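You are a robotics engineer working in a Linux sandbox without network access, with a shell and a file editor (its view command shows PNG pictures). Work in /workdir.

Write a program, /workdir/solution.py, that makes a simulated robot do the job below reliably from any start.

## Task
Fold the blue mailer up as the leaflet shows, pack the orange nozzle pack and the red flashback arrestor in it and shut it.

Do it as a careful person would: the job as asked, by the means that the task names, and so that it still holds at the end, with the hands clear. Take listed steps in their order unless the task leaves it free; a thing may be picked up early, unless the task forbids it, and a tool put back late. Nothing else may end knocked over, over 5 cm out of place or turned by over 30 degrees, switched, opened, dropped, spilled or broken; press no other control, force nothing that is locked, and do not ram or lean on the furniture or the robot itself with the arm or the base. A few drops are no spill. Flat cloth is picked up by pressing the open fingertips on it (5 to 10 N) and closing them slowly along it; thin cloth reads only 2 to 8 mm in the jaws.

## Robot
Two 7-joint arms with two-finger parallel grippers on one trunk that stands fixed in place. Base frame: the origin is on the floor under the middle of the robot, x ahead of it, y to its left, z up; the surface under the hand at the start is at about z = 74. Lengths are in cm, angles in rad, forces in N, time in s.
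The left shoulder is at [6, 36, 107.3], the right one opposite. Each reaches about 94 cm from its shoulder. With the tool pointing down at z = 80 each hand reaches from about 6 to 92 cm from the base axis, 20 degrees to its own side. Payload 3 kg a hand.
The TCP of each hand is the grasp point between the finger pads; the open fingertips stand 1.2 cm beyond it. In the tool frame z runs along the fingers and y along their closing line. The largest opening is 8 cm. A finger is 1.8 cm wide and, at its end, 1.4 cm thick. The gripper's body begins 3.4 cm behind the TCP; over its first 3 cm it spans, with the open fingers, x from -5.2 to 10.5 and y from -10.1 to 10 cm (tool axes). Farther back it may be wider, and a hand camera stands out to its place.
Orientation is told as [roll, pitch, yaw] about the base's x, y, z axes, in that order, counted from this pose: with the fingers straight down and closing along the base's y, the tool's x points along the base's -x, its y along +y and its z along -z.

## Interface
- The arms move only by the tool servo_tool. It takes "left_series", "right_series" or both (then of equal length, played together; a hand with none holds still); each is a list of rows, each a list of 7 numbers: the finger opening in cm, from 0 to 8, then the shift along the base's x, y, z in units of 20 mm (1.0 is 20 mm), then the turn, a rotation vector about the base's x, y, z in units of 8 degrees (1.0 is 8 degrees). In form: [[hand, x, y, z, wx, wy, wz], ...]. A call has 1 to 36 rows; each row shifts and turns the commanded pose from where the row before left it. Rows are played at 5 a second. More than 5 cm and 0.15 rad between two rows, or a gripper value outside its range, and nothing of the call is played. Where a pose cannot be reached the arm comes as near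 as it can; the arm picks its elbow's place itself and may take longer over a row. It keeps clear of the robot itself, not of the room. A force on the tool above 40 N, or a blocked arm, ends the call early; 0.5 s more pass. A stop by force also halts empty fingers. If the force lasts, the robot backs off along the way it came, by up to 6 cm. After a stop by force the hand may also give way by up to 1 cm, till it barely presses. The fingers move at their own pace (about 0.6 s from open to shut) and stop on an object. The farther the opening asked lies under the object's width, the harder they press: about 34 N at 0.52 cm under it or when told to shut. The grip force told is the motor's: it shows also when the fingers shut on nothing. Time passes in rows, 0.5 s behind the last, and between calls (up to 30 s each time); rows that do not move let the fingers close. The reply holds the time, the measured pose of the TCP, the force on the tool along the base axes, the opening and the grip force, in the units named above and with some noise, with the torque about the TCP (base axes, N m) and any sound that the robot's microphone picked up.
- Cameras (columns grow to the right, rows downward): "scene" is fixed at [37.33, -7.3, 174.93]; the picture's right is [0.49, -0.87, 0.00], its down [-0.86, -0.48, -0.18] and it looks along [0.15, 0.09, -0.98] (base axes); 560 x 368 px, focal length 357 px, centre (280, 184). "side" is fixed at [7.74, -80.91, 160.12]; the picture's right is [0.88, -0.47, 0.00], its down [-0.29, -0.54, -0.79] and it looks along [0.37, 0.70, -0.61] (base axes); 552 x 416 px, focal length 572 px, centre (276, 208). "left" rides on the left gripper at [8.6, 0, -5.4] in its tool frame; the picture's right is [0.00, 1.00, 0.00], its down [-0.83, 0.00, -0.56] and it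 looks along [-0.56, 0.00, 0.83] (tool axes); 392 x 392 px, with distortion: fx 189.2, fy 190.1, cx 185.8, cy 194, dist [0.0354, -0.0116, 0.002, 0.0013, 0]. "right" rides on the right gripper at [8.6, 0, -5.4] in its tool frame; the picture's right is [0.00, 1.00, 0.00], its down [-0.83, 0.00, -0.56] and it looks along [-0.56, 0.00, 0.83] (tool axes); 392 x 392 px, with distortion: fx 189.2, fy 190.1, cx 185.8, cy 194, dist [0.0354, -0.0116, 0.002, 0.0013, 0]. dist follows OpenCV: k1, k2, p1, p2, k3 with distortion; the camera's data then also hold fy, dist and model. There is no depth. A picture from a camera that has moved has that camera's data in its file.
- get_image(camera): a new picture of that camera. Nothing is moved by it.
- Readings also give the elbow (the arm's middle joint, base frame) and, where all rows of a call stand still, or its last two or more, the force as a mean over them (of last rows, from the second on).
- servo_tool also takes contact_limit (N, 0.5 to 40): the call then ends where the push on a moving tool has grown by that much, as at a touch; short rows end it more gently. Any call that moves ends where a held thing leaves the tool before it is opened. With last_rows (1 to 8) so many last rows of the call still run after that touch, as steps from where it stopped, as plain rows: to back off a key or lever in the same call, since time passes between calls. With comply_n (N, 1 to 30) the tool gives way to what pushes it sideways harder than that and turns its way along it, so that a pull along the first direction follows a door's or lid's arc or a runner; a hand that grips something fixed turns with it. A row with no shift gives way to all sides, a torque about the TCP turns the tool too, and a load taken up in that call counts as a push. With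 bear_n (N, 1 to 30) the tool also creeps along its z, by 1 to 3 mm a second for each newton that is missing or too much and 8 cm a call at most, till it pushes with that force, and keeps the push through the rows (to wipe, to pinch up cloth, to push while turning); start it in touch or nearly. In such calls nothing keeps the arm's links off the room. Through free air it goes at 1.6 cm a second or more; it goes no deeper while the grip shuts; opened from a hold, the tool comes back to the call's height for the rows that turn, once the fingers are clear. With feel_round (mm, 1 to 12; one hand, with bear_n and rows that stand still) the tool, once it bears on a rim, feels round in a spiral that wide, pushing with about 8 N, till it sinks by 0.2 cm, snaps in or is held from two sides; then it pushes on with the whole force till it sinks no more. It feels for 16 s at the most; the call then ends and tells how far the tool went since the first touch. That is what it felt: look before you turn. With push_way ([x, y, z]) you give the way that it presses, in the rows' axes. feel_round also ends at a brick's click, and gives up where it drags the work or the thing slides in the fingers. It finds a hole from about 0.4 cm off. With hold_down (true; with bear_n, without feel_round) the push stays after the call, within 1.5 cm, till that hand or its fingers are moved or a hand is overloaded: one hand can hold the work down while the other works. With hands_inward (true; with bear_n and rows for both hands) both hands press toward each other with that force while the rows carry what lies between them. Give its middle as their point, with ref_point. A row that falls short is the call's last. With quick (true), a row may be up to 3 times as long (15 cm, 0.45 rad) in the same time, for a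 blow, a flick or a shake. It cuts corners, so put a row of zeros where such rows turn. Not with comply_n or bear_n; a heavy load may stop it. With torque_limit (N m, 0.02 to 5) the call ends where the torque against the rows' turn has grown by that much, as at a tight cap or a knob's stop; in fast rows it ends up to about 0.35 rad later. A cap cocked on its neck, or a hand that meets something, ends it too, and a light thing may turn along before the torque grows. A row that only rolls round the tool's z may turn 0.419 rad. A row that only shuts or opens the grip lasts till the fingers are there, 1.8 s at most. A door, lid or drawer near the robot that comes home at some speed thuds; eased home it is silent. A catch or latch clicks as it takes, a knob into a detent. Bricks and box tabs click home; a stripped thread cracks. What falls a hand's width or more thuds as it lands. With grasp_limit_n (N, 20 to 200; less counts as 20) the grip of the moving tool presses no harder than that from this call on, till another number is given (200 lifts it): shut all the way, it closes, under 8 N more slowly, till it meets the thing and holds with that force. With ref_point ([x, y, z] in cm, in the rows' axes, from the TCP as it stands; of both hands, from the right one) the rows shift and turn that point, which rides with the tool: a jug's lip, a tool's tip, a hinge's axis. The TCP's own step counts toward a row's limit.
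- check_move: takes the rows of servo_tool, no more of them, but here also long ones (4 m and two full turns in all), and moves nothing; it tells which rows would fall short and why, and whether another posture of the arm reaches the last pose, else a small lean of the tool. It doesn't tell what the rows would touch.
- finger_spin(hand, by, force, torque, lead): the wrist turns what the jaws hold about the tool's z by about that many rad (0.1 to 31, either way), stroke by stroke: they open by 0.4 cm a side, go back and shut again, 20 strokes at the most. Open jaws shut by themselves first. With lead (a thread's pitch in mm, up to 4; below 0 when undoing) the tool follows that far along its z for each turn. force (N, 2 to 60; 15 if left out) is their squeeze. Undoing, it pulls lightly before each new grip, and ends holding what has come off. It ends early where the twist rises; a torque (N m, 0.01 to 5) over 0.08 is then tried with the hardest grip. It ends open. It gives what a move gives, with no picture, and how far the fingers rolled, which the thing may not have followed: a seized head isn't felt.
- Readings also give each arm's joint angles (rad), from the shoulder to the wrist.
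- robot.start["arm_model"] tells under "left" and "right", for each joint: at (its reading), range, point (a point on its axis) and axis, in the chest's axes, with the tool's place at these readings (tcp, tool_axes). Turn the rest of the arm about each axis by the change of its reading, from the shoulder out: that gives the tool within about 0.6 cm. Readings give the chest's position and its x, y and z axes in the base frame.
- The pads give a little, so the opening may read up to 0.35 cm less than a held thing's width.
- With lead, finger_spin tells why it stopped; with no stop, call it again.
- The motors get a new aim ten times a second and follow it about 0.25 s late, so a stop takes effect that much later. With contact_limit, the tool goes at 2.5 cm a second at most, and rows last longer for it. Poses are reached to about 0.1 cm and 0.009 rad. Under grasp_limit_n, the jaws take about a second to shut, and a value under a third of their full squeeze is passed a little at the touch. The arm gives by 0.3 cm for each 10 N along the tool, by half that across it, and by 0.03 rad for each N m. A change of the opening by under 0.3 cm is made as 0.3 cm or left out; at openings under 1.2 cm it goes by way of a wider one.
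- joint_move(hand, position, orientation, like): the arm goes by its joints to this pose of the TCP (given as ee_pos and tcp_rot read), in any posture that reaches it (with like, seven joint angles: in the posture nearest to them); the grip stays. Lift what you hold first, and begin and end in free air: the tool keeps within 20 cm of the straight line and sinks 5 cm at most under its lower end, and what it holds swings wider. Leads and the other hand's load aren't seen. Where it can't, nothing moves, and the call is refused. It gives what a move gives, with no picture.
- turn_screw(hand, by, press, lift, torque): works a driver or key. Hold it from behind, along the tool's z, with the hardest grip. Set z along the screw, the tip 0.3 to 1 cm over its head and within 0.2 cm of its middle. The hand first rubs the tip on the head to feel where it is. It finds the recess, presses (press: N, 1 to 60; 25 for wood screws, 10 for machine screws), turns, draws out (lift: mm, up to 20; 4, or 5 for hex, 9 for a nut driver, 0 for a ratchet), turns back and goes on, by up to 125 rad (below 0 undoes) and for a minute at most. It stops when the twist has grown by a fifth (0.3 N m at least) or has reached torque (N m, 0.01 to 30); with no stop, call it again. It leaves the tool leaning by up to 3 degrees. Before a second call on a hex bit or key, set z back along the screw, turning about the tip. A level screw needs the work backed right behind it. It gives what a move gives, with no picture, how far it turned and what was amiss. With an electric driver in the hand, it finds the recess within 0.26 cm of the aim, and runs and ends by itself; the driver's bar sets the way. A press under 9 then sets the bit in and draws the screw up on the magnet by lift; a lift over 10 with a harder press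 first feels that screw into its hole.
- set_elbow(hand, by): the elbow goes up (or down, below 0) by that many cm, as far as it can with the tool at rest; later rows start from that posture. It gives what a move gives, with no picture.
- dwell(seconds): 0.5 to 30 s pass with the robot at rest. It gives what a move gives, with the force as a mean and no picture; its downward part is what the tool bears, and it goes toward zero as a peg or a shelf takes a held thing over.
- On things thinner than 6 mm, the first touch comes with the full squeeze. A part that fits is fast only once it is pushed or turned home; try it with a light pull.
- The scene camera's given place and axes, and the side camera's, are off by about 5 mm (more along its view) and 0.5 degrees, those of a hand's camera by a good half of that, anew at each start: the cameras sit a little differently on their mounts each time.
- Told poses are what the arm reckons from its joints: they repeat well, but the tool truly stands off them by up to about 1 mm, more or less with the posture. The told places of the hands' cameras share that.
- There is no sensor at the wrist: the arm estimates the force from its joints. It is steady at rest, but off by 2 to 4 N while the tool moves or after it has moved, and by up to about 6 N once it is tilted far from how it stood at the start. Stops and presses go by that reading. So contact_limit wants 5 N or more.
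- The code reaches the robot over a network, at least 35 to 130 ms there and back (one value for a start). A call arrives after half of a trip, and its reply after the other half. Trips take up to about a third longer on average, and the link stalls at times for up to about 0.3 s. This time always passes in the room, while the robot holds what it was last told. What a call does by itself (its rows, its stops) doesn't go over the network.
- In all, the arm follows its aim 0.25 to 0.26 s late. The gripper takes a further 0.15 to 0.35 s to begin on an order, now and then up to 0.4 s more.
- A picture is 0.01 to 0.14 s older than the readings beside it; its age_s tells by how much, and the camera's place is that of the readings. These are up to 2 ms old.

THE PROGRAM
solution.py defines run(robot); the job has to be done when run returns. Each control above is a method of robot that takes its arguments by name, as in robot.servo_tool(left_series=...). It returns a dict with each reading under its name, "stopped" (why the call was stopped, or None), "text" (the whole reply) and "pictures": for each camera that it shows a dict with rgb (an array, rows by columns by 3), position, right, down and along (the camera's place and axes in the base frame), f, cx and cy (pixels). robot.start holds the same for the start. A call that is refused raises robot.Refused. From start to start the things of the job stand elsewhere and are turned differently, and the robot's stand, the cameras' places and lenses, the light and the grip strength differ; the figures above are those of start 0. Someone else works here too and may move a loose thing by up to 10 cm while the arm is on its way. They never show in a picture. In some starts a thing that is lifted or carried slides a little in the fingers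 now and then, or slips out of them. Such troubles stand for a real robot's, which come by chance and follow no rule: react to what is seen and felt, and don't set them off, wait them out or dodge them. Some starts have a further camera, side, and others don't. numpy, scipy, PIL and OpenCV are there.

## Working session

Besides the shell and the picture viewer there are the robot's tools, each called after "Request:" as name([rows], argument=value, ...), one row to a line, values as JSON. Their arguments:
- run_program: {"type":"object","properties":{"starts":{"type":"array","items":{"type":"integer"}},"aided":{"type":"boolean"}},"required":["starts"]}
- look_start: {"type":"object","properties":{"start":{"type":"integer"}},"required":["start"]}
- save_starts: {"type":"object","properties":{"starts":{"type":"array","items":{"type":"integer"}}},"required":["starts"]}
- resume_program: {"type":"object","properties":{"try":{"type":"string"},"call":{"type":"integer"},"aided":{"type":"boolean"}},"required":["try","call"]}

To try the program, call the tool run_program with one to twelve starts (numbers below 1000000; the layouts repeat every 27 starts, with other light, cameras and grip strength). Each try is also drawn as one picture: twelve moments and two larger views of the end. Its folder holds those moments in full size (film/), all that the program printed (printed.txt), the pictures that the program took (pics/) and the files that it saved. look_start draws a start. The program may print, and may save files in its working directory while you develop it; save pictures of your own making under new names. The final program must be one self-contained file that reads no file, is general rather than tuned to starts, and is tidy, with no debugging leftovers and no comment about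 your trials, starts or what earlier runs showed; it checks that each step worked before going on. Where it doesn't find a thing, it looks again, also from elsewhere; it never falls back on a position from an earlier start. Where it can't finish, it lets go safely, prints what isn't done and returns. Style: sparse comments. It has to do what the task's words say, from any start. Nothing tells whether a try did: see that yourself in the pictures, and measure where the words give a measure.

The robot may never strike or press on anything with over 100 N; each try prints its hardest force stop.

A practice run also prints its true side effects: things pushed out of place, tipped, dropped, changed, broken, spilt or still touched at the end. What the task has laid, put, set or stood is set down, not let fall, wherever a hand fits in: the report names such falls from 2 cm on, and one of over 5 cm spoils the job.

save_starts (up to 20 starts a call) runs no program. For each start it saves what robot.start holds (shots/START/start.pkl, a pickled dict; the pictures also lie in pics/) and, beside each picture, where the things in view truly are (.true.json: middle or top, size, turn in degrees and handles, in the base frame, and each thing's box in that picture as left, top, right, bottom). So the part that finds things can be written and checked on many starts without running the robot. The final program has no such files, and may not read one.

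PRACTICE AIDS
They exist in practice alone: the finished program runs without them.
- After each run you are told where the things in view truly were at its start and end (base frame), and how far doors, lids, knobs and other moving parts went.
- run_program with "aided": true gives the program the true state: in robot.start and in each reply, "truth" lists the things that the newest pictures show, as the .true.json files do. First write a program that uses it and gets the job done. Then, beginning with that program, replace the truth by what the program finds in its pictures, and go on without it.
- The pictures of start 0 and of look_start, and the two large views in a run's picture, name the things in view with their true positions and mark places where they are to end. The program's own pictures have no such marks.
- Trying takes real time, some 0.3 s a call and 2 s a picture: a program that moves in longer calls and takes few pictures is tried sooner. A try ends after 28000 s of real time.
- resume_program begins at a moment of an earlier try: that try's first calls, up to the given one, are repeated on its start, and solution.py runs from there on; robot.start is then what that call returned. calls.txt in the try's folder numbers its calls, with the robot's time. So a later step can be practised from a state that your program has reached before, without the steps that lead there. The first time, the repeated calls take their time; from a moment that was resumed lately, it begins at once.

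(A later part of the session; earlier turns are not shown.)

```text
truly, parts that move: blue mailer right outer wall turns from 90 (shut) to 0 (open) degrees: 0 at the start, 0 to 0 on the way, -0 at the end; blue mailer right wall top turns from 90 (shut) to 0 (open) degrees: 0 at the start, 0 to 0.5 on the way, 0.4 at the end; blue mailer right inner wall turns from 90 (shut) to 0 (open) degrees: 0 at the start, 0 to 0 on the way, -0 at the end; blue mailer right back ear turns from 90 (shut) to 0 (open) degrees: 0 at the start, 0 to 0 on the way, 0 at the end; blue mailer right front ear turns from 90 (shut) to 0 (open) degrees: -0 at the start, -0 to -0 on the way, 0 at the end; blue mailer back wall turns from 90 (shut) to 0 (open) degrees: -0 at the start, -0 to -0 on the way, -0 at the end; blue mailer front wall turns from 90 (shut) to 0 (open) degrees: 0 at the start, 0 to 0.1 on the way, 0.1 at the end; blue mailer right lid wing turns from 90 (shut) to 0 (open) degrees: 0 at the start, 0 to 0 on the way, 0 at the end
Stopped: could not lift the lid off the table. Not done: lift the lid off the table; fold the back wall up; fold the front wall up; fold the left ears in; fold the right ears in; fold and lock the left side; fold and lock the right side; pack the nozzle pack; pack the flashback arrestor; fold the wings and the tuck flap; lower the lid; shut the lid.

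start 1003: the program ran to its end; ended at 680 s after 296 calls; force stops 2, the hardest at 40 N; side effects: none; picture: runs/074_start1003/film.png
truly, at the start (base frame, cm): blue mailer middle [52.5, 8.0, 74.1], turned -90.0 degrees; orange nozzle pack middle [59.8, 42.4, 74.9], turned 6.0 degrees; blue mailer inside top [52.9, 8.0, 74.3], turned -90.0 degrees; red flashback arrestor middle [60.8, -25.4, 75.0], turned 156.0 degrees; blue mailer left inner wall middle [52.5, 27.9, 74.1], turned to 0.0 degrees (shut 90.0, open 0.0); blue mailer left wall top middle [52.5, 24.5, 74.1], turned to 0.0 degrees (shut 90.0, open 0.0); blue mailer left outer wall middle [52.5, 21.0, 74.1], turned to 0.0 degrees (shut 90.0, open 0.0); blue mailer left back ear middle [61.7, 20.3, 74.1], turned to 0.0 degrees (shut 90.0, open 0.0); blue mailer left front ear middle [43.3, 20.3, 74.1], turned to -0.0 degrees (shut 90.0, open 0.0); blue mailer right inner wall middle [52.5, -11.9, 74.1], turned to 0.0 degrees (shut 90.0, open 0.0); blue mailer right back ear middle [61.7, -4.2, 74.1], turned to 0.0 degrees (shut 90.0, open 0.0); blue mailer left lid wing middle [71.0, 19.1, 74.1], turned to 0.0 degrees (shut 90.0, open 0.0); blue mailer right wall top middle [52.5, -8.5, 74.1], turned to 0.0 degrees (shut 90.0, open 0.0); blue mailer right lid wing middle [71.0, -3.0, 74.1], turned to 0.0 degrees (shut 90.0, open 0.0); blue mailer right outer wall middle [52.5, -5.0, 74.1], turned to 0.0 degrees (shut 90.0, open 0.0); blue mailer back wall middle [61.8, 8.0, 74.1], turned to -0.0 degrees (shut 90.0, open 0.0)
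truly, at the end (base frame, cm): blue mailer middle [52.5, 8.3, 74.1], turned -90.0 degrees; orange nozzle pack middle [53.0, 12.2, 75.2], turned 1.0 degrees; blue mailer inside top [52.9, 8.3, 74.3], turned -90.0 degrees; red flashback arrestor middle [51.9, 4.5, 75.3], turned 179.0 degrees; blue mailer right wall top middle [52.5, -1.2, 80.5], turned to 88.5 degrees (shut 90.0, open 0.0); blue mailer left wall top middle [52.5, 17.8, 80.5], turned to 88.8 degrees (shut 90.0, open 0.0); blue mailer right front ear middle [49.1, -1.2, 77.2], turned to 89.5 degrees (shut 90.0, open 0.0); blue mailer left front ear middle [49.0, 17.8, 77.2], turned to 89.5 degrees (shut 90.0, open 0.0); blue mailer right outer wall middle [52.5, -1.6, 77.3], turned to 89.6 degrees (shut 90.0, open 0.0); blue mailer right lid wing middle [52.5, 0.1, 78.0], turned to 103.0 degrees (shut 90.0, open 0.0); blue mailer left outer wall middle [52.5, 18.2, 77.3], turned to 89.6 degrees (shut 90.0, open 0.0); blue mailer left lid wing middle [52.5, 16.5, 78.0], turned to 103.2 degrees (shut 90.0, open 0.0); blue mailer right inner wall middle [52.5, -0.8, 77.4], turned to 90.9 degrees (shut 90.0, open 0.0); blue mailer left inner wall middle [52.5, 17.4, 77.4], turned to 90.5 degrees (shut 90.0, open 0.0); blue mailer right back ear middle [55.9, -1.2, 77.1], turned to 89.6 degrees (shut 90.0, open 0.0); blue mailer left back ear middle [55.8, 17.8, 77.1], turned to 89.6 degrees (shut 90.0, open 0.0)
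truly, parts that move: blue mailer left inner wall turns from 90 (shut) to 0 (open) degrees: 0 at the start, 0 to 101.5 on the way, 90.5 at the end; blue mailer left wall top turns from 90 (shut) to 0 (open) degrees: 0 at the start, -0.4 to 98.6 on the way, 88.8 at the end; blue mailer left outer wall turns from 90 (shut) to 0 (open) degrees: 0 at the start, 0 to 90.6 on the way, 89.6 at the end; blue mailer left back ear turns from 90 (shut) to 0 (open) degrees: 0 at the start, -77.8 to 164.6 on the way, 89.6 at the end; blue mailer left front ear turns from 90 (shut) to 0 (open) degrees: -0 at the start, -11 to 164.7 on the way, 89.5 at the end; blue mailer right inner wall turns from 90 (shut) to 0 (open) degrees: 0 at the start, 0 to 107.4 on the way, 90.9 at the end; blue mailer right back ear turns from 90 (shut) to 0 (open) degrees: 0 at the start, -77.8 to 164.8 on the way, 89.6 at the end; blue mailer left lid wing turns from 90 (shut) to 0 (open) degrees: 0 at the start, -2.2 to 172 on the way, 103.2 at the end

start 1004: the program ran to its end; ended at 714 s after 311 calls; force stops 2, the hardest at 40 N; side effects: none; picture: runs/074_start1004/film.png
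truly, at the start (base frame, cm): blue mailer middle [52.5, 3.0, 74.1], turned -90.0 degrees; orange nozzle pack middle [58.6, 35.6, 74.9], turned -95.0 degrees; blue mailer inside top [52.9, 3.0, 74.3], turned -90.0 degrees; red flashback arrestor middle [62.5, -33.0, 75.0], turned 137.0 degrees; blue mailer left inner wall middle [52.5, 22.9, 74.1], turned to 0.0 degrees (shut 90.0, open 0.0); blue mailer left wall top middle [52.5, 19.5, 74.1], turned to 0.0 degrees (shut 90.0, open 0.0); blue mailer right back ear middle [61.7, -9.2, 74.1], turned to 0.0 degrees (shut 90.0, open 0.0); blue mailer right lid wing middle [71.0, -8.0, 74.1], turned to 0.0 degrees (shut 90.0, open 0.0); blue mailer left outer wall middle [52.5, 16.0, 74.1], turned to 0.0 degrees (shut 90.0, open 0.0); blue mailer right inner wall middle [52.5, -16.9, 74.1], turned to 0.0 degrees (shut 90.0, open 0.0); blue mailer left back ear middle [61.7, 15.3, 74.1], turned to 0.0 degrees (shut 90.0, open 0.0); blue mailer right wall top middle [52.5, -13.5, 74.1], turned to 0.0 degrees (shut 90.0, open 0.0); blue mailer right outer wall middle [52.5, -10.0, 74.1], turned to 0.0 degrees (shut 90.0, open 0.0); blue mailer left front ear middle [43.3, 15.3, 74.1], turned to -0.0 degrees (shut 90.0, open 0.0); blue mailer left lid wing middle [71.0, 14.1, 74.1], turned to 0.0 degrees (shut 90.0, open 0.0); blue mailer lid middle [70.9, 3.0, 74.1], turned to -0.0 degrees (shut 90.0, open 0.0)
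truly, at the end (base frame, cm): blue mailer middle [53.3, 3.2, 74.1], turned -92.0 degrees; orange nozzle pack middle [53.8, 6.9, 75.2], turned 179.0 degrees; blue mailer inside top [53.7, 3.2, 74.3], turned -92.0 degrees; blue mailer right wall top middle [53.0, -6.3, 80.5], turned to 85.6 degrees (shut 90.0, open 0.0); blue mailer left wall top middle [53.6, 12.8, 80.5], turned to 87.2 degrees (shut 90.0, open 0.0); blue mailer left front ear middle [50.2, 12.9, 77.2], turned to 89.5 degrees (shut 90.0, open 0.0); blue mailer right front ear middle [49.6, -6.2, 77.2], turned to 89.5 degrees (shut 90.0, open 0.0); blue mailer right lid wing middle [53.0, -4.9, 78.1], turned to 103.0 degrees (shut 90.0, open 0.0); blue mailer right outer wall middle [53.0, -6.6, 77.3], turned to 89.6 degrees (shut 90.0, open 0.0); blue mailer left lid wing middle [53.6, 11.4, 78.1], turned to 103.2 degrees (shut 90.0, open 0.0); blue mailer left outer wall middle [53.7, 13.1, 77.3], turned to 89.6 degrees (shut 90.0, open 0.0); blue mailer right inner wall middle [53.0, -5.9, 77.4], turned to 93.7 degrees (shut 90.0, open 0.0); blue mailer left inner wall middle [53.6, 12.4, 77.4], turned to 92.1 degrees (shut 90.0, open 0.0); blue mailer left back ear middle [57.0, 12.6, 77.1], turned to 89.6 degrees (shut 90.0, open 0.0); blue mailer lid middle [53.4, 3.2, 80.4], turned to 90.1 degrees (shut 90.0, open 0.0); blue mailer tuck flap middle [47.4, 3.4, 77.5], turned to 89.5 degrees (shut 90.0, open 0.0)
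truly, parts that move: blue mailer left inner wall turns from 90 (shut) to 0 (open) degrees: 0 at the start, 0 to 109.1 on the way, 92.1 at the end; blue mailer left wall top turns from 90 (shut) to 0 (open) degrees: 0 at the start, -0.4 to 98 on the way, 87.2 at the end; blue mailer right back ear turns from 90 (shut) to 0 (open) degrees: 0 at the start, -78.5 to 165.2 on the way, 89.6 at the end; blue mailer right lid wing turns from 90 (shut) to 0 (open) degrees: 0 at the start, -0.2 to 172 on the way, 103 at the end; blue mailer left outer wall turns from 90 (shut) to 0 (open) degrees: 0 at the start, 0 to 90.7 on the way, 89.6 at the end; blue mailer right inner wall turns from 90 (shut) to 0 (open) degrees: 0 at the start, 0 to 110.2 on the way, 93.7 at the end; blue mailer left back ear turns from 90 (shut) to 0 (open) degrees: 0 at the start, -78.5 to 166.1 on the way, 89.6 at the end; blue mailer right wall top turns from 90 (shut) to 0 (open) degrees: 0 at the start, -0.4 to 99.2 on the way, 85.6 at the end

start 1005: the program ran to its end; ended at 760 s after 334 calls; force stops 2, the hardest at 40 N; side effects: none; picture: runs/074_start1005/film.png
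truly, at the start (base frame, cm): blue mailer middle [57.5, 3.0, 74.1], turned -90.0 degrees; orange nozzle pack middle [66.1, 37.2, 74.9], turned -114.0 degrees; blue mailer inside top [57.9, 3.0, 74.3], turned -90.0 degrees; red flashback arrestor middle [68.0, -31.0, 75.0], turned 50.0 degrees; blue mailer right inner wall middle [57.5, -16.9, 74.1], turned to 0.0 degrees (shut 90.0, open 0.0); blue mailer left inner wall middle [57.5, 22.9, 74.1], turned to 0.0 degrees (shut 90.0, open 0.0); blue mailer right wall top middle [57.5, -13.5, 74.1], turned to 0.0 degrees (shut 90.0, open 0.0); blue mailer left wall top middle [57.5, 19.5, 74.1], turned to 0.0 degrees (shut 90.0, open 0.0); blue mailer right outer wall middle [57.5, -10.0, 74.1], turned to 0.0 degrees (shut 90.0, open 0.0); blue mailer left outer wall middle [57.5, 16.0, 74.1], turned to 0.0 degrees (shut 90.0, open 0.0); blue mailer left front ear middle [48.3, 15.3, 74.1], turned to -0.0 degrees (shut 90.0, open 0.0); blue mailer right front ear middle [48.3, -9.2, 74.1], turned to -0.0 degrees (shut 90.0, open 0.0); blue mailer right back ear middle [66.7, -9.2, 74.1], turned to 0.0 degrees (shut 90.0, open 0.0); blue mailer left back ear middle [66.7, 15.3, 74.1], turned to 0.0 degrees (shut 90.0, open 0.0); blue mailer right lid wing middle [76.0, -8.0, 74.1], turned to 0.0 degrees (shut 90.0, open 0.0); blue mailer front wall middle [48.2, 3.0, 74.1], turned to 0.0 degrees (shut 90.0, open 0.0)
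truly, at the end (base frame, cm): blue mailer middle [56.7, 3.0, 74.1], turned -90.0 degrees; orange nozzle pack middle [56.8, 6.8, 75.2], turned -179.0 degrees; blue mailer inside top [57.1, 3.0, 74.3], turned -90.0 degrees; red flashback arrestor middle [57.4, -0.8, 75.3], turned -1.0 degrees; blue mailer right wall top middle [56.6, -6.5, 80.5], turned to 88.2 degrees (shut 90.0, open 0.0); blue mailer left wall top middle [56.8, 12.6, 80.5], turned to 87.2 degrees (shut 90.0, open 0.0); blue mailer right front ear middle [53.2, -6.5, 77.2], turned to 89.5 degrees (shut 90.0, open 0.0); blue mailer left front ear middle [53.3, 12.6, 77.2], turned to 89.5 degrees (shut 90.0, open 0.0); blue mailer right outer wall middle [56.6, -6.8, 77.3], turned to 89.6 degrees (shut 90.0, open 0.0); blue mailer right lid wing middle [56.7, -5.1, 78.0], turned to 103.1 degrees (shut 90.0, open 0.0); blue mailer right inner wall middle [56.6, -6.1, 77.4], turned to 91.2 degrees (shut 90.0, open 0.0); blue mailer left outer wall middle [56.8, 12.9, 77.3], turned to 89.6 degrees (shut 90.0, open 0.0); blue mailer left lid wing middle [56.8, 11.2, 78.0], turned to 103.2 degrees (shut 90.0, open 0.0); blue mailer left inner wall middle [56.8, 12.2, 77.4], turned to 92.1 degrees (shut 90.0, open 0.0); blue mailer right back ear middle [60.0, -6.5, 77.1], turned to 89.6 degrees (shut 90.0, open 0.0); blue mailer left back ear middle [60.1, 12.5, 77.1], turned to 89.6 degrees (shut 90.0, open 0.0)
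truly, parts that move: blue mailer right inner wall turns from 90 (shut) to 0 (open) degrees: 0 at the start, 0 to 103.1 on the way, 91.2 at the end; blue mailer left inner wall turns from 90 (shut) to 0 (open) degrees: 0 at the start, 0 to 107.3 on the way, 92.1 at the end; blue mailer right wall top turns from 90 (shut) to 0 (open) degrees: 0 at the start, -0.4 to 99.3 on the way, 88.2 at the end; blue mailer left wall top turns from 90 (shut) to 0 (open) degrees: 0 at the start, -0.4 to 98.4 on the way, 87.2 at the end; blue mailer right outer wall turns from 90 (shut) to 0 (open) degrees: 0 at the start, 0 to 90.5 on the way, 89.6 at the end; blue mailer left outer wall turns from 90 (shut) to 0 (open) degrees: 0 at the start, 0 to 90.7 on the way, 89.6 at the end; blue mailer left front ear turns from 90 (shut) to 0 (open) degrees: -0 at the start, -14.6 to 165.8 on the way, 89.5 at the end; blue mailer right front ear turns from 90 (shut) to 0 (open) degrees: -0 at the start, -14.6 to 166.7 on the way, 89.5 at the end

start 1006: the program ran to its end; ended at 731 s after 312 calls; force stops 0; side effects: none; picture: runs/074_start1006/film.png
truly, at the start (base frame, cm): blue mailer middle [57.5, 8.0, 74.1], turned -90.0 degrees; orange nozzle pack middle [63.2, 45.4, 74.9], turned -151.0 degrees; blue mailer inside top [57.9, 8.0, 74.3], turned -90.0 degrees; red flashback arrestor middle [65.4, -21.4, 75.0], turned 17.0 degrees; blue mailer right inner wall middle [57.5, -11.9, 74.1], turned to 0.0 degrees (shut 90.0, open 0.0); blue mailer right wall top middle [57.5, -8.5, 74.1], turned to 0.0 degrees (shut 90.0, open 0.0); blue mailer right outer wall middle [57.5, -5.0, 74.1], turned to 0.0 degrees (shut 90.0, open 0.0); blue mailer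 right back ear middle [66.7, -4.2, 74.1], turned to 0.0 degrees (shut 90.0, open 0.0); blue mailer left inner wall middle [57.5, 27.9, 74.1], turned to 0.0 degrees (shut 90.0, open 0.0); blue mailer right front ear middle [48.3, -4.2, 74.1], turned to -0.0 degrees (shut 90.0, open 0.0); blue mailer left wall top middle [57.5, 24.5, 74.1], turned to 0.0 degrees (shut 90.0, open 0.0); blue mailer right lid wing middle [76.0, -3.0, 74.1], turned to 0.0 degrees (shut 90.0, open 0.0); blue mailer left outer wall middle [57.5, 21.0, 74.1], turned to 0.0 degrees (shut 90.0, open 0.0); blue mailer left front ear middle [48.3, 20.3, 74.1], turned to -0.0 degrees (shut 90.0, open 0.0); blue mailer back wall middle [66.8, 8.0, 74.1], turned to -0.0 degrees (shut 90.0, open 0.0); blue mailer left back ear middle [66.7, 20.3, 74.1], turned to 0.0 degrees (shut 90.0, open 0.0)
truly, at the end (base frame, cm): blue mailer middle [56.8, 7.8, 74.1], turned -91.0 degrees; orange nozzle pack middle [57.1, 11.5, 75.2], turned -179.0 degrees; blue mailer inside top [57.2, 7.8, 74.3], turned -91.0 degrees; red flashback arrestor middle [57.4, 4.0, 75.3], turned -1.0 degrees; blue mailer right wall top middle [56.7, -1.7, 80.5], turned to 87.6 degrees (shut 90.0, open 0.0); blue mailer left wall top middle [57.0, 17.3, 80.5], turned to 89.0 degrees (shut 90.0, open 0.0); blue mailer right front ear middle [53.2, -1.7, 77.2], turned to 89.5 degrees (shut 90.0, open 0.0); blue mailer left front ear middle [53.6, 17.4, 77.2], turned to 89.5 degrees (shut 90.0, open 0.0); blue mailer right outer wall middle [56.7, -2.1, 77.3], turned to 89.6 degrees (shut 90.0, open 0.0); blue mailer right lid wing middle [56.7, -0.4, 78.0], turned to 103.0 degrees (shut 90.0, open 0.0); blue mailer left outer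 wall middle [57.0, 17.6, 77.3], turned to 89.6 degrees (shut 90.0, open 0.0); blue mailer left lid wing middle [57.0, 16.0, 78.0], turned to 103.2 degrees (shut 90.0, open 0.0); blue mailer right inner wall middle [56.7, -1.3, 77.4], turned to 91.7 degrees (shut 90.0, open 0.0); blue mailer left inner wall middle [57.0, 16.9, 77.4], turned to 90.4 degrees (shut 90.0, open 0.0); blue mailer right back ear middle [60.0, -1.8, 77.1], turned to 89.6 degrees (shut 90.0, open 0.0); blue mailer left back ear middle [60.4, 17.2, 77.1], turned to 89.6 degrees (shut 90.0, open 0.0)
truly, parts that move: blue mailer right inner wall turns from 90 (shut) to 0 (open) degrees: 0 at the start, 0 to 107.3 on the way, 91.7 at the end; blue mailer right wall top turns from 90 (shut) to 0 (open) degrees: 0 at the start, -0.4 to 99.1 on the way, 87.6 at the end; blue mailer right outer wall turns from 90 (shut) to 0 (open) degrees: 0 at the start, 0 to 90.5 on the way, 89.6 at the end; blue mailer right back ear turns from 90 (shut) to 0 (open) degrees: 0 at the start, -78.9 to 165.5 on the way, 89.6 at the end; blue mailer left inner wall turns from 90 (shut) to 0 (open) degrees: 0 at the start, 0 to 106.5 on the way, 90.4 at the end; blue mailer right front ear turns from 90 (shut) to 0 (open) degrees: -0 at the start, -14.2 to 165.6 on the way, 89.5 at the end; blue mailer left wall top turns from 90 (shut) to 0 (open) degrees: 0 at the start, -0.4 to 98.6 on the way, 89 at the end; blue mailer right lid wing turns from 90 (shut) to 0 (open) degrees: 0 at the start, -0.4 to 172 on the way, 103 at the end

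start 1007: the program ran to its end; ended at 792 s after 348 calls; force stops 0; side effects: none; picture: runs/074_start1007/film.png
truly, at the start (base frame, cm): blue mailer middle [57.5, 8.0, 74.1], turned -90.0 degrees; orange nozzle pack middle [63.2, 42.5, 74.9], turned 72.0 degrees; blue mailer inside top [57.9, 8.0, 74.3], turned -90.0 degrees; red flashback arrestor middle [63.7, -29.0, 75.0], turned -111.0 degrees; blue mailer left front ear middle [48.3, 20.3, 74.1], turned to -0.0 degrees (shut 90.0, open 0.0); blue mailer left inner wall middle [57.5, 27.9, 74.1], turned to 0.0 degrees (shut 90.0, open 0.0); blue mailer right inner wall middle [57.5, -11.9, 74.1], turned to 0.0 degrees (shut 90.0, open 0.0); blue mailer left wall top middle [57.5, 24.5, 74.1], turned to 0.0 degrees (shut 90.0, open 0.0); blue mailer right wall top middle [57.5, -8.5, 74.1], turned to 0.0 degrees (shut 90.0, open 0.0); blue mailer left outer wall middle [57.5, 21.0, 74.1], turned to 0.0 degrees (shut 90.0, open 0.0); blue mailer right outer wall middle [57.5, -5.0, 74.1], turned to 0.0 degrees (shut 90.0, open 0.0); blue mailer right back ear middle [66.7, -4.2, 74.1], turned to 0.0 degrees (shut 90.0, open 0.0); blue mailer right front ear middle [48.3, -4.2, 74.1], turned to -0.0 degrees (shut 90.0, open 0.0); blue mailer left back ear middle [66.7, 20.3, 74.1], turned to 0.0 degrees (shut 90.0, open 0.0); blue mailer front wall middle [48.2, 8.0, 74.1], turned to 0.0 degrees (shut 90.0, open 0.0); blue mailer right lid wing middle [76.0, -3.0, 74.1], turned to 0.0 degrees (shut 90.0, open 0.0)
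truly, at the end (base frame, cm): blue mailer middle [57.0, 8.1, 74.1], turned -91.0 degrees; orange nozzle pack middle [57.1, 11.9, 75.2], turned 1.0 degrees; blue mailer inside top [57.4, 8.1, 74.3], turned -91.0 degrees; red flashback arrestor middle [56.5, 4.2, 75.3], turned 178.0 degrees; blue mailer right wall top middle [56.9, -1.4, 80.5], turned to 83.6 degrees (shut 90.0, open 0.0); blue mailer left wall top middle [57.1, 17.6, 80.5], turned to 87.0 degrees (shut 90.0, open 0.0); blue mailer right front ear middle [53.5, -1.4, 77.2], turned to 89.5 degrees (shut 90.0, open 0.0); blue mailer left front ear middle [53.7, 17.6, 77.2], turned to 89.5 degrees (shut 90.0, open 0.0); blue mailer right outer wall middle [56.9, -1.8, 77.3], turned to 89.6 degrees (shut 90.0, open 0.0); blue mailer right lid wing middle [57.0, -0.1, 78.0], turned to 103.0 degrees (shut 90.0, open 0.0); blue mailer right inner wall middle [56.9, -1.1, 77.4], turned to 95.7 degrees (shut 90.0, open 0.0); blue mailer left outer wall middle [57.1, 17.9, 77.3], turned to 89.6 degrees (shut 90.0, open 0.0); blue mailer left lid wing middle [57.1, 16.2, 78.0], turned to 103.2 degrees (shut 90.0, open 0.0); blue mailer left inner wall middle [57.1, 17.2, 77.4], turned to 92.4 degrees (shut 90.0, open 0.0); blue mailer right back ear middle [60.2, -1.5, 77.1], turned to 89.6 degrees (shut 90.0, open 0.0); blue mailer left back ear middle [60.5, 17.5, 77.1], turned to 89.6 degrees (shut 90.0, open 0.0)
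truly, parts that move: blue mailer left front ear turns from 90 (shut) to 0 (open) degrees: -0 at the start, -14.8 to 166 on the way, 89.5 at the end; blue mailer left inner wall turns from 90 (shut) to 0 (open) degrees: 0 at the start, 0 to 110 on the way, 92.4 at the end; blue mailer right inner wall turns from 90 (shut) to 0 (open) degrees: 0 at the start, 0 to 119.6 on the way, 95.7 at the end; blue mailer left wall top turns from 90 (shut) to 0 (open) degrees: 0 at the start, -0.4 to 98.6 on the way, 87 at the end; blue mailer right wall top turns from 90 (shut) to 0 (open) degrees: 0 at the start, -0.4 to 98.7 on the way, 83.6 at the end; blue mailer left outer wall turns from 90 (shut) to 0 (open) degrees: 0 at the start, 0 to 90.7 on the way, 89.6 at the end; blue mailer right outer wall turns from 90 (shut) to 0 (open) degrees: 0 at the start, 0 to 90.5 on the way, 89.6 at the end; blue mailer right back ear turns from 90 (shut) to 0 (open) degrees: 0 at the start, -78.8 to 165.3 on the way, 89.6 at the end

start 1008: the program ran to its end; ended at 695 s after 297 calls; force stops 0; side effects: none; picture: runs/074_start1008/film.png
truly, at the start (base frame, cm): blue mailer middle [52.5, -2.0, 74.1], turned -90.0 degrees; orange nozzle pack middle [57.5, 35.9, 74.9], turned 31.0 degrees; blue mailer inside top [52.9, -2.0, 74.3], turned -90.0 degrees; red flashback arrestor middle [61.8, -31.5, 75.0], turned -169.0 degrees; blue mailer left inner wall middle [52.5, 17.9, 74.1], turned to 0.0 degrees (shut 90.0, open 0.0); blue mailer left wall top middle [52.5, 14.5, 74.1], turned to 0.0 degrees (shut 90.0, open 0.0); blue mailer right inner wall middle [52.5, -21.9, 74.1], turned to 0.0 degrees (shut 90.0, open 0.0); blue mailer left outer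 wall middle [52.5, 11.0, 74.1], turned to 0.0 degrees (shut 90.0, open 0.0); blue mailer left back ear middle [61.7, 10.3, 74.1], turned to 0.0 degrees (shut 90.0, open 0.0); blue mailer right wall top middle [52.5, -18.5, 74.1], turned to 0.0 degrees (shut 90.0, open 0.0); blue mailer right back ear middle [61.7, -14.2, 74.1], turned to 0.0 degrees (shut 90.0, open 0.0); blue mailer right outer wall middle [52.5, -15.0, 74.1], turned to 0.0 degrees (shut 90.0, open 0.0); blue mailer left front ear middle [43.3, 10.3, 74.1], turned to -0.0 degrees (shut 90.0, open 0.0); blue mailer left lid wing middle [71.0, 9.1, 74.1], turned to 0.0 degrees (shut 90.0, open 0.0); blue mailer right lid wing middle [71.0, -13.0, 74.1], turned to 0.0 degrees (shut 90.0, open 0.0); blue mailer right front ear middle [43.3, -14.2, 74.1], turned to -0.0 degrees (shut 90.0, open 0.0)
truly, at the end (base frame, cm): blue mailer middle [54.0, -2.0, 74.1], turned -88.0 degrees; orange nozzle pack middle [54.2, 1.8, 75.2], turned 3.0 degrees; blue mailer inside top [54.4, -2.0, 74.3], turned -88.0 degrees; blue mailer left wall top middle [53.6, 7.5, 80.5], turned to 87.4 degrees (shut 90.0, open 0.0); blue mailer right wall top middle [54.4, -11.5, 80.5], turned to 88.9 degrees (shut 90.0, open 0.0); blue mailer left front ear middle [50.2, 7.3, 77.2], turned to 89.5 degrees (shut 90.0, open 0.0); blue mailer right front ear middle [51.0, -11.7, 77.2], turned to 89.5 degrees (shut 90.0, open 0.0); blue mailer left outer wall middle [53.6, 7.8, 77.3], turned to 89.6 degrees (shut 90.0, open 0.0); blue mailer left lid wing middle [53.7, 6.1, 78.1], turned to 103.2 degrees (shut 90.0, open 0.0); blue mailer left inner wall middle [53.6, 7.1, 77.4], turned to 92.0 degrees (shut 90.0, open 0.0);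 blue mailer right lid wing middle [54.4, -10.2, 78.1], turned to 103.0 degrees (shut 90.0, open 0.0); blue mailer right outer wall middle [54.4, -11.9, 77.3], turned to 89.6 degrees (shut 90.0, open 0.0); blue mailer right inner wall middle [54.4, -11.1, 77.4], turned to 90.5 degrees (shut 90.0, open 0.0); blue mailer left back ear middle [56.9, 7.6, 77.1], turned to 89.6 degrees (shut 90.0, open 0.0); blue mailer right back ear middle [57.8, -11.4, 77.1], turned to 89.6 degrees (shut 90.0, open 0.0); blue mailer lid middle [54.1, -2.0, 80.3], turned to 90.2 degrees (shut 90.0, open 0.0)
truly, parts that move: blue mailer left inner wall turns from 90 (shut) to 0 (open) degrees: 0 at the start, 0 to 111.1 on the way, 92 at the end; blue mailer left wall top turns from 90 (shut) to 0 (open) degrees: 0 at the start, -0.5 to 96.9 on the way, 87.4 at the end; blue mailer right inner wall turns from 90 (shut) to 0 (open) degrees: 0 at the start, 0 to 108.5 on the way, 90.5 at the end; blue mailer left outer wall turns from 90 (shut) to 0 (open) degrees: 0 at the start, 0 to 90.7 on the way, 89.6 at the end; blue mailer left back ear turns from 90 (shut) to 0 (open) degrees: 0 at the start, -76.6 to 165.2 on the way, 89.6 at the end; blue mailer right wall top turns from 90 (shut) to 0 (open) degrees: 0 at the start, -0.5 to 99.2 on the way, 88.9 at the end; blue mailer right back ear turns from 90 (shut) to 0 (open) degrees: 0 at the start, -76.6 to 164.7 on the way, 89.6 at the end; blue mailer right outer wall turns from 90 (shut) to 0 (open) degrees: 0 at the start, 0 to 90.5 on the way, 89.6 at the end

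start 1009: the program ran to its end; ended at 736 s after 318 calls; force stops 2, the hardest at 40 N; side effects: none; picture: runs/074_start1009/film.png
truly, at the start (base frame, cm): blue mailer middle [52.5, -2.0, 74.1], turned -90.0 degrees; orange nozzle pack middle [61.9, 35.4, 74.9], turned 32.0 degrees; blue mailer inside top [52.9, -2.0, 74.3], turned -90.0 degrees; red flashback arrestor middle [58.1, -40.1, 75.0], turned -107.0 degrees; blue mailer left back ear middle [61.7, 10.3, 74.1], turned to 0.0 degrees (shut 90.0, open 0.0); blue mailer left lid wing middle [71.0, 9.1, 74.1], turned to 0.0 degrees (shut 90.0, open 0.0); blue mailer left inner wall middle [52.5, 17.9, 74.1], turned to 0.0 degrees (shut 90.0, open 0.0); blue mailer left wall top middle [52.5, 14.5, 74.1], turned to 0.0 degrees (shut 90.0, open 0.0); blue mailer left outer wall middle [52.5, 11.0, 74.1], turned to 0.0 degrees (shut 90.0, open 0.0); blue mailer right inner wall middle [52.5, -21.9, 74.1], turned to 0.0 degrees (shut 90.0, open 0.0); blue mailer right wall top middle [52.5, -18.5, 74.1], turned to 0.0 degrees (shut 90.0, open 0.0); blue mailer right back ear middle [61.7, -14.2, 74.1], turned to 0.0 degrees (shut 90.0, open 0.0); blue mailer right outer wall middle [52.5, -15.0, 74.1], turned to 0.0 degrees (shut 90.0, open 0.0); blue mailer right lid wing middle [71.0, -13.0, 74.1], turned to 0.0 degrees (shut 90.0, open 0.0); blue mailer back wall middle [61.8, -2.0, 74.1], turned to -0.0 degrees (shut 90.0, open 0.0); blue mailer lid middle [70.9, -2.0, 74.1], turned to -0.0 degrees (shut 90.0, open 0.0)
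truly, at the end (base frame, cm): blue mailer middle [53.9, -1.6, 74.1], turned -90.0 degrees; orange nozzle pack middle [54.1, 2.1, 75.2], turned 1.0 degrees; blue mailer inside top [54.3, -1.6, 74.3], turned -90.0 degrees; red flashback arrestor middle [53.5, -5.5, 75.3], turned 178.0 degrees; blue mailer left wall top middle [53.9, 7.9, 80.5], turned to 85.8 degrees (shut 90.0, open 0.0); blue mailer right wall top middle [53.9, -11.2, 80.5], turned to 87.5 degrees (shut 90.0, open 0.0); blue mailer left outer wall middle [53.9, 8.2, 77.3], turned to 89.6 degrees (shut 90.0, open 0.0); blue mailer right outer wall middle [53.9, -11.5, 77.3], turned to 89.6 degrees (shut 90.0, open 0.0); blue mailer left lid wing middle [54.0, 6.5, 78.0], turned to 103.2 degrees (shut 90.0, open 0.0); blue mailer left inner wall middle [53.9, 7.5, 77.4], turned to 93.5 degrees (shut 90.0, open 0.0); blue mailer right lid wing middle [54.0, -9.8, 78.0], turned to 103.1 degrees (shut 90.0, open 0.0); blue mailer left back ear middle [57.3, 7.9, 77.1], turned to 89.6 degrees (shut 90.0, open 0.0); blue mailer right inner wall middle [53.9, -10.8, 77.4], turned to 91.8 degrees (shut 90.0, open 0.0); blue mailer right back ear middle [57.3, -11.2, 77.1], turned to 89.6 degrees (shut 90.0, open 0.0); blue mailer left front ear middle [50.5, 7.9, 77.2], turned to 89.5 degrees (shut 90.0, open 0.0); blue mailer right front ear middle [50.5, -11.2, 77.2], turned to 89.5 degrees (shut 90.0, open 0.0)
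truly, parts that move: blue mailer left back ear turns from 90 (shut) to 0 (open) degrees: 0 at the start, -78.8 to 165.3 on the way, 89.6 at the end; blue mailer left lid wing turns from 90 (shut) to 0 (open) degrees: 0 at the start, -2.4 to 172 on the way, 103.2 at the end; blue mailer left inner wall turns from 90 (shut) to 0 (open) degrees: 0 at the start, 0 to 109.8 on the way, 93.5 at the end; blue mailer left wall top turns from 90 (shut) to 0 (open) degrees: 0 at the start, -0.5 to 98 on the way, 85.8 at the end; blue mailer left outer wall turns from 90 (shut) to 0 (open) degrees: 0 at the start, 0 to 90.8 on the way, 89.6 at the end; blue mailer right inner wall turns from 90 (shut) to 0 (open) degrees: 0 at the start, 0 to 113.2 on the way, 91.8 at the end; blue mailer right wall top turns from 90 (shut) to 0 (open) degrees: 0 at the start, -0.4 to 99.1 on the way, 87.5 at the end; blue mailer right back ear turns from 90 (shut) to 0 (open) degrees: 0 at the start, -78.8 to 165 on the way, 89.6 at the end

start 1010: the program ran to its end; ended at 372 s after 195 calls; force stops 3, the hardest at 40 N; side effects: none; picture: runs/074_start1010/film.png
truly, at the start (base frame, cm): blue mailer middle [52.5, 8.0, 74.1], turned -90.0 degrees; orange nozzle pack middle [59.2, 41.4, 74.9], turned 6.0 degrees; blue mailer inside top [52.9, 8.0, 74.3], turned -90.0 degrees; red flashback arrestor middle [62.7, -22.8, 75.0], turned -110.0 degrees; blue mailer right inner wall middle [52.5, -11.9, 74.1], turned to 0.0 degrees (shut 90.0, open 0.0); blue mailer right wall top middle [52.5, -8.5, 74.1], turned to 0.0 degrees (shut 90.0, open 0.0); blue mailer right outer wall middle [52.5, -5.0, 74.1], turned to 0.0 degrees (shut 90.0, open 0.0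); blue mailer right back ear middle [61.7, -4.2, 74.1], turned to 0.0 degrees (shut 90.0, open 0.0); blue mailer left inner wall middle [52.5, 27.9, 74.1], turned to 0.0 degrees (shut 90.0, open 0.0); blue mailer left wall top middle [52.5, 24.5, 74.1], turned to 0.0 degrees (shut 90.0, open 0.0); blue mailer left front ear middle [43.3, 20.2, 74.1], turned to -0.0 degrees (shut 90.0, open 0.0); blue mailer left outer wall middle [52.5, 21.0, 74.1], turned to 0.0 degrees (shut 90.0, open 0.0); blue mailer right front ear middle [43.3, -4.2, 74.1], turned to -0.0 degrees (shut 90.0, open 0.0); blue mailer right lid wing middle [71.0, -3.0, 74.1], turned to 0.0 degrees (shut 90.0, open 0.0); blue mailer left back ear middle [61.7, 20.2, 74.1], turned to 0.0 degrees (shut 90.0, open 0.0); blue mailer back wall middle [61.8, 8.0, 74.1], turned to -0.0 degrees (shut 90.0, open 0.0)
truly, at the end (base frame, cm): blue mailer middle [51.1, 8.6, 74.2], turned -88.0 degrees; orange nozzle pack middle [59.2, 41.4, 74.9], turned 6.0 degrees; blue mailer inside top [51.5, 8.7, 74.3], turned -88.0 degrees; red flashback arrestor middle [62.7, -26.4, 75.0], turned -110.0 degrees; blue mailer left inner wall middle [50.5, 28.6, 74.2], turned to -0.0 degrees (shut 90.0, open 0.0); blue mailer right inner wall middle [51.7, -11.3, 74.2], turned to -0.0 degrees (shut 90.0, open 0.0); blue mailer left wall top middle [50.6, 25.1, 74.2], turned to -0.0 degrees (shut 90.0, open 0.0); blue mailer right wall top middle [51.6, -7.8, 74.2], turned to 0.2 degrees (shut 90.0, open 0.0); blue mailer right front ear middle [42.3, -3.9, 74.2], turned to 0.0 degrees (shut 90.0, open 0.0); blue mailer left front ear middle [41.6, 20.6, 74.2], turned to 0.0 degrees (shut 90.0, open 0.0); blue mailer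 left outer wall middle [50.7, 21.6, 74.2], turned to 0.0 degrees (shut 90.0, open 0.0); blue mailer right outer wall middle [51.5, -4.4, 74.2], turned to 0.2 degrees (shut 90.0, open 0.0); blue mailer left back ear middle [59.9, 21.2, 74.2], turned to 0.0 degrees (shut 90.0, open 0.0); blue mailer right back ear middle [60.7, -3.3, 74.2], turned to 0.0 degrees (shut 90.0, open 0.0); blue mailer front wall middle [41.8, 8.4, 74.2], turned to 0.3 degrees (shut 90.0, open 0.0)
truly, parts that move: blue mailer right inner wall turns from 90 (shut) to 0 (open) degrees: 0 at the start, 0 to 0 on the way, -0 at the end; blue mailer right wall top turns from 90 (shut) to 0 (open) degrees: 0 at the start, 0 to 0.3 on the way, 0.2 at the end; blue mailer right outer wall turns from 90 (shut) to 0 (open) degrees: 0 at the start, 0 to 0.3 on the way, 0.2 at the end; blue mailer right back ear turns from 90 (shut) to 0 (open) degrees: 0 at the start, 0 to 0 on the way, 0 at the end; blue mailer left inner wall turns from 90 (shut) to 0 (open) degrees: 0 at the start, 0 to 0 on the way, -0 at the end; blue mailer left wall top turns from 90 (shut) to 0 (open) degrees: 0 at the start, 0 to 0 on the way, -0 at the end; blue mailer left front ear turns from 90 (shut) to 0 (open) degrees: -0 at the start, -0 to -0 on the way, 0 at the end; blue mailer left outer wall turns from 90 (shut) to 0 (open) degrees: 0 at the start, 0 to 0.1 on the way, 0 at the end
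Stopped: could not lift the lid off the table. Not done: lift the lid off the table; fold the back wall up; fold the front wall up; fold the left ears in; fold the right ears in; fold and lock the left side; fold and lock the right side; pack the nozzle pack; pack the flashback arrestor; fold the wings and the tuck flap; lower the lid; shut the lid.

start 1011: the program ran to its end; ended at 831 s after 352 calls; force stops 0; side effects: none; picture: runs/074_start1011/film.png
truly, at the start (base frame, cm): blue mailer middle [53.3, 8.1, 74.1], turned -90.0 degrees; orange nozzle pack middle [60.6, 40.2, 74.9], turned 165.0 degrees; blue mailer inside top [53.7, 8.1, 74.3], turned -90.0 degrees; red flashback arrestor middle [63.0, -29.8, 75.0], turned -168.0 degrees; blue mailer right inner wall middle [53.4, -11.8, 74.1], turned to 0.0 degrees (shut 90.0, open 0.0); blue mailer right wall top middle [53.4, -8.4, 74.1], turned to 0.0 degrees (shut 90.0, open 0.0); blue mailer right back ear middle [62.5, -4.1, 74.1], turned to 0.0 degrees (shut 90.0, open 0.0); blue mailer right outer wall middle [53.4, -4.9, 74.1], turned to 0.0 degrees (shut 90.0, open 0.0); blue mailer right lid wing middle [71.9, -2.9, 74.1], turned to 0.0 degrees (shut 90.0, open 0.0); blue mailer left inner wall middle [53.2, 28.0, 74.1], turned to 0.0 degrees (shut 90.0, open 0.0); blue mailer right front ear middle [44.2, -4.2, 74.1], turned to -0.0 degrees (shut 90.0, open 0.0); blue mailer left wall top middle [53.2, 24.6, 74.1], turned to 0.0 degrees (shut 90.0, open 0.0); blue mailer left front ear middle [44.0, 20.2, 74.1], turned to -0.0 degrees (shut 90.0, open 0.0); blue mailer left outer wall middle [53.2, 21.1, 74.1], turned to 0.0 degrees (shut 90.0, open 0.0); blue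 mailer back wall middle [62.6, 8.1, 74.1], turned to -0.0 degrees (shut 90.0, open 0.0); blue mailer left back ear middle [62.4, 20.4, 74.1], turned to 0.0 degrees (shut 90.0, open 0.0)
truly, at the end (base frame, cm): blue mailer middle [53.4, 8.5, 74.1], turned -87.0 degrees; orange nozzle pack middle [53.8, 12.4, 75.2], turned -175.0 degrees; blue mailer inside top [53.8, 8.5, 74.3], turned -87.0 degrees; red flashback arrestor middle [53.3, 4.7, 75.3], turned -179.0 degrees; blue mailer left wall top middle [53.0, 18.0, 80.5], turned to 88.9 degrees (shut 90.0, open 0.0); blue mailer right wall top middle [53.9, -1.0, 80.5], turned to 88.1 degrees (shut 90.0, open 0.0); blue mailer right front ear middle [50.5, -1.1, 77.2], turned to 89.5 degrees (shut 90.0, open 0.0); blue mailer left front ear middle [49.6, 17.9, 77.2], turned to 89.5 degrees (shut 90.0, open 0.0); blue mailer left outer wall middle [53.0, 18.4, 77.3], turned to 89.6 degrees (shut 90.0, open 0.0); blue mailer right outer wall middle [53.9, -1.3, 77.3], turned to 89.6 degrees (shut 90.0, open 0.0); blue mailer left lid wing middle [53.1, 16.7, 78.0], turned to 103.2 degrees (shut 90.0, open 0.0); blue mailer right lid wing middle [53.9, 0.4, 78.0], turned to 103.0 degrees (shut 90.0, open 0.0); blue mailer left inner wall middle [53.0, 17.6, 77.4], turned to 90.4 degrees (shut 90.0, open 0.0); blue mailer right inner wall middle [53.9, -0.6, 77.4], turned to 91.3 degrees (shut 90.0, open 0.0); blue mailer left back ear middle [56.3, 18.2, 77.1], turned to 89.6 degrees (shut 90.0, open 0.0); blue mailer right back ear middle [57.2, -0.8, 77.1], turned to 89.6 degrees (shut 90.0, open 0.0)
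truly, parts that move: blue mailer right inner wall turns from 90 (shut) to 0 (open) degrees: 0 at the start, 0 to 107.3 on the way, 91.3 at the end; blue mailer right wall top turns from 90 (shut) to 0 (open) degrees: 0 at the start, -0.4 to 99.2 on the way, 88.1 at the end; blue mailer right back ear turns from 90 (shut) to 0 (open) degrees: 0 at the start, -78.9 to 165.5 on the way, 89.6 at the end; blue mailer right outer wall turns from 90 (shut) to 0 (open) degrees: 0 at the start, 0 to 90.6 on the way, 89.6 at the end; blue mailer right lid wing turns from 90 (shut) to 0 (open) degrees: 0 at the start, 0 to 172 on the way, 103 at the end; blue mailer left inner wall turns from 90 (shut) to 0 (open) degrees: 0 at the start, 0 to 99.6 on the way, 90.4 at the end; blue mailer right front ear turns from 90 (shut) to 0 (open) degrees: -0 at the start, -14.1 to 165.9 on the way, 89.5 at the end; blue mailer left wall top turns from 90 (shut) to 0 (open) degrees: 0 at the start, -0.4 to 99 on the way, 88.9 at the end
```

```bash
cd /workdir; ls; ls runs | tail -20; ls runs/074_start1002; cat runs/074_start1002/printed.txt
```

```text
__pycache__
dev
pics
runs
shots
solution.py
start0
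tr.py
viz
073_start172
073_start173
073_start174
073_start175
073_start176
073_start177
073_start178
073_start179
074_start1000
074_start1001
074_start1002
074_start1003
074_start1004
074_start1005
074_start1006
074_start1007
074_start1008
074_start1009
074_start1010
074_start1011
calls.txt
film
film.png
pics
printed.txt
solution.py
Stopped: could not lift the lid off the table. Not done: lift the lid off the table; fold the back wall up; fold the front wall up; fold the left ears in; fold the right ears in; fold and lock the left side; fold and lock the right side; pack the nozzle pack; pack the flashback arrestor; fold the wings and the tuck flap; lower the lid; shut the lid.
```

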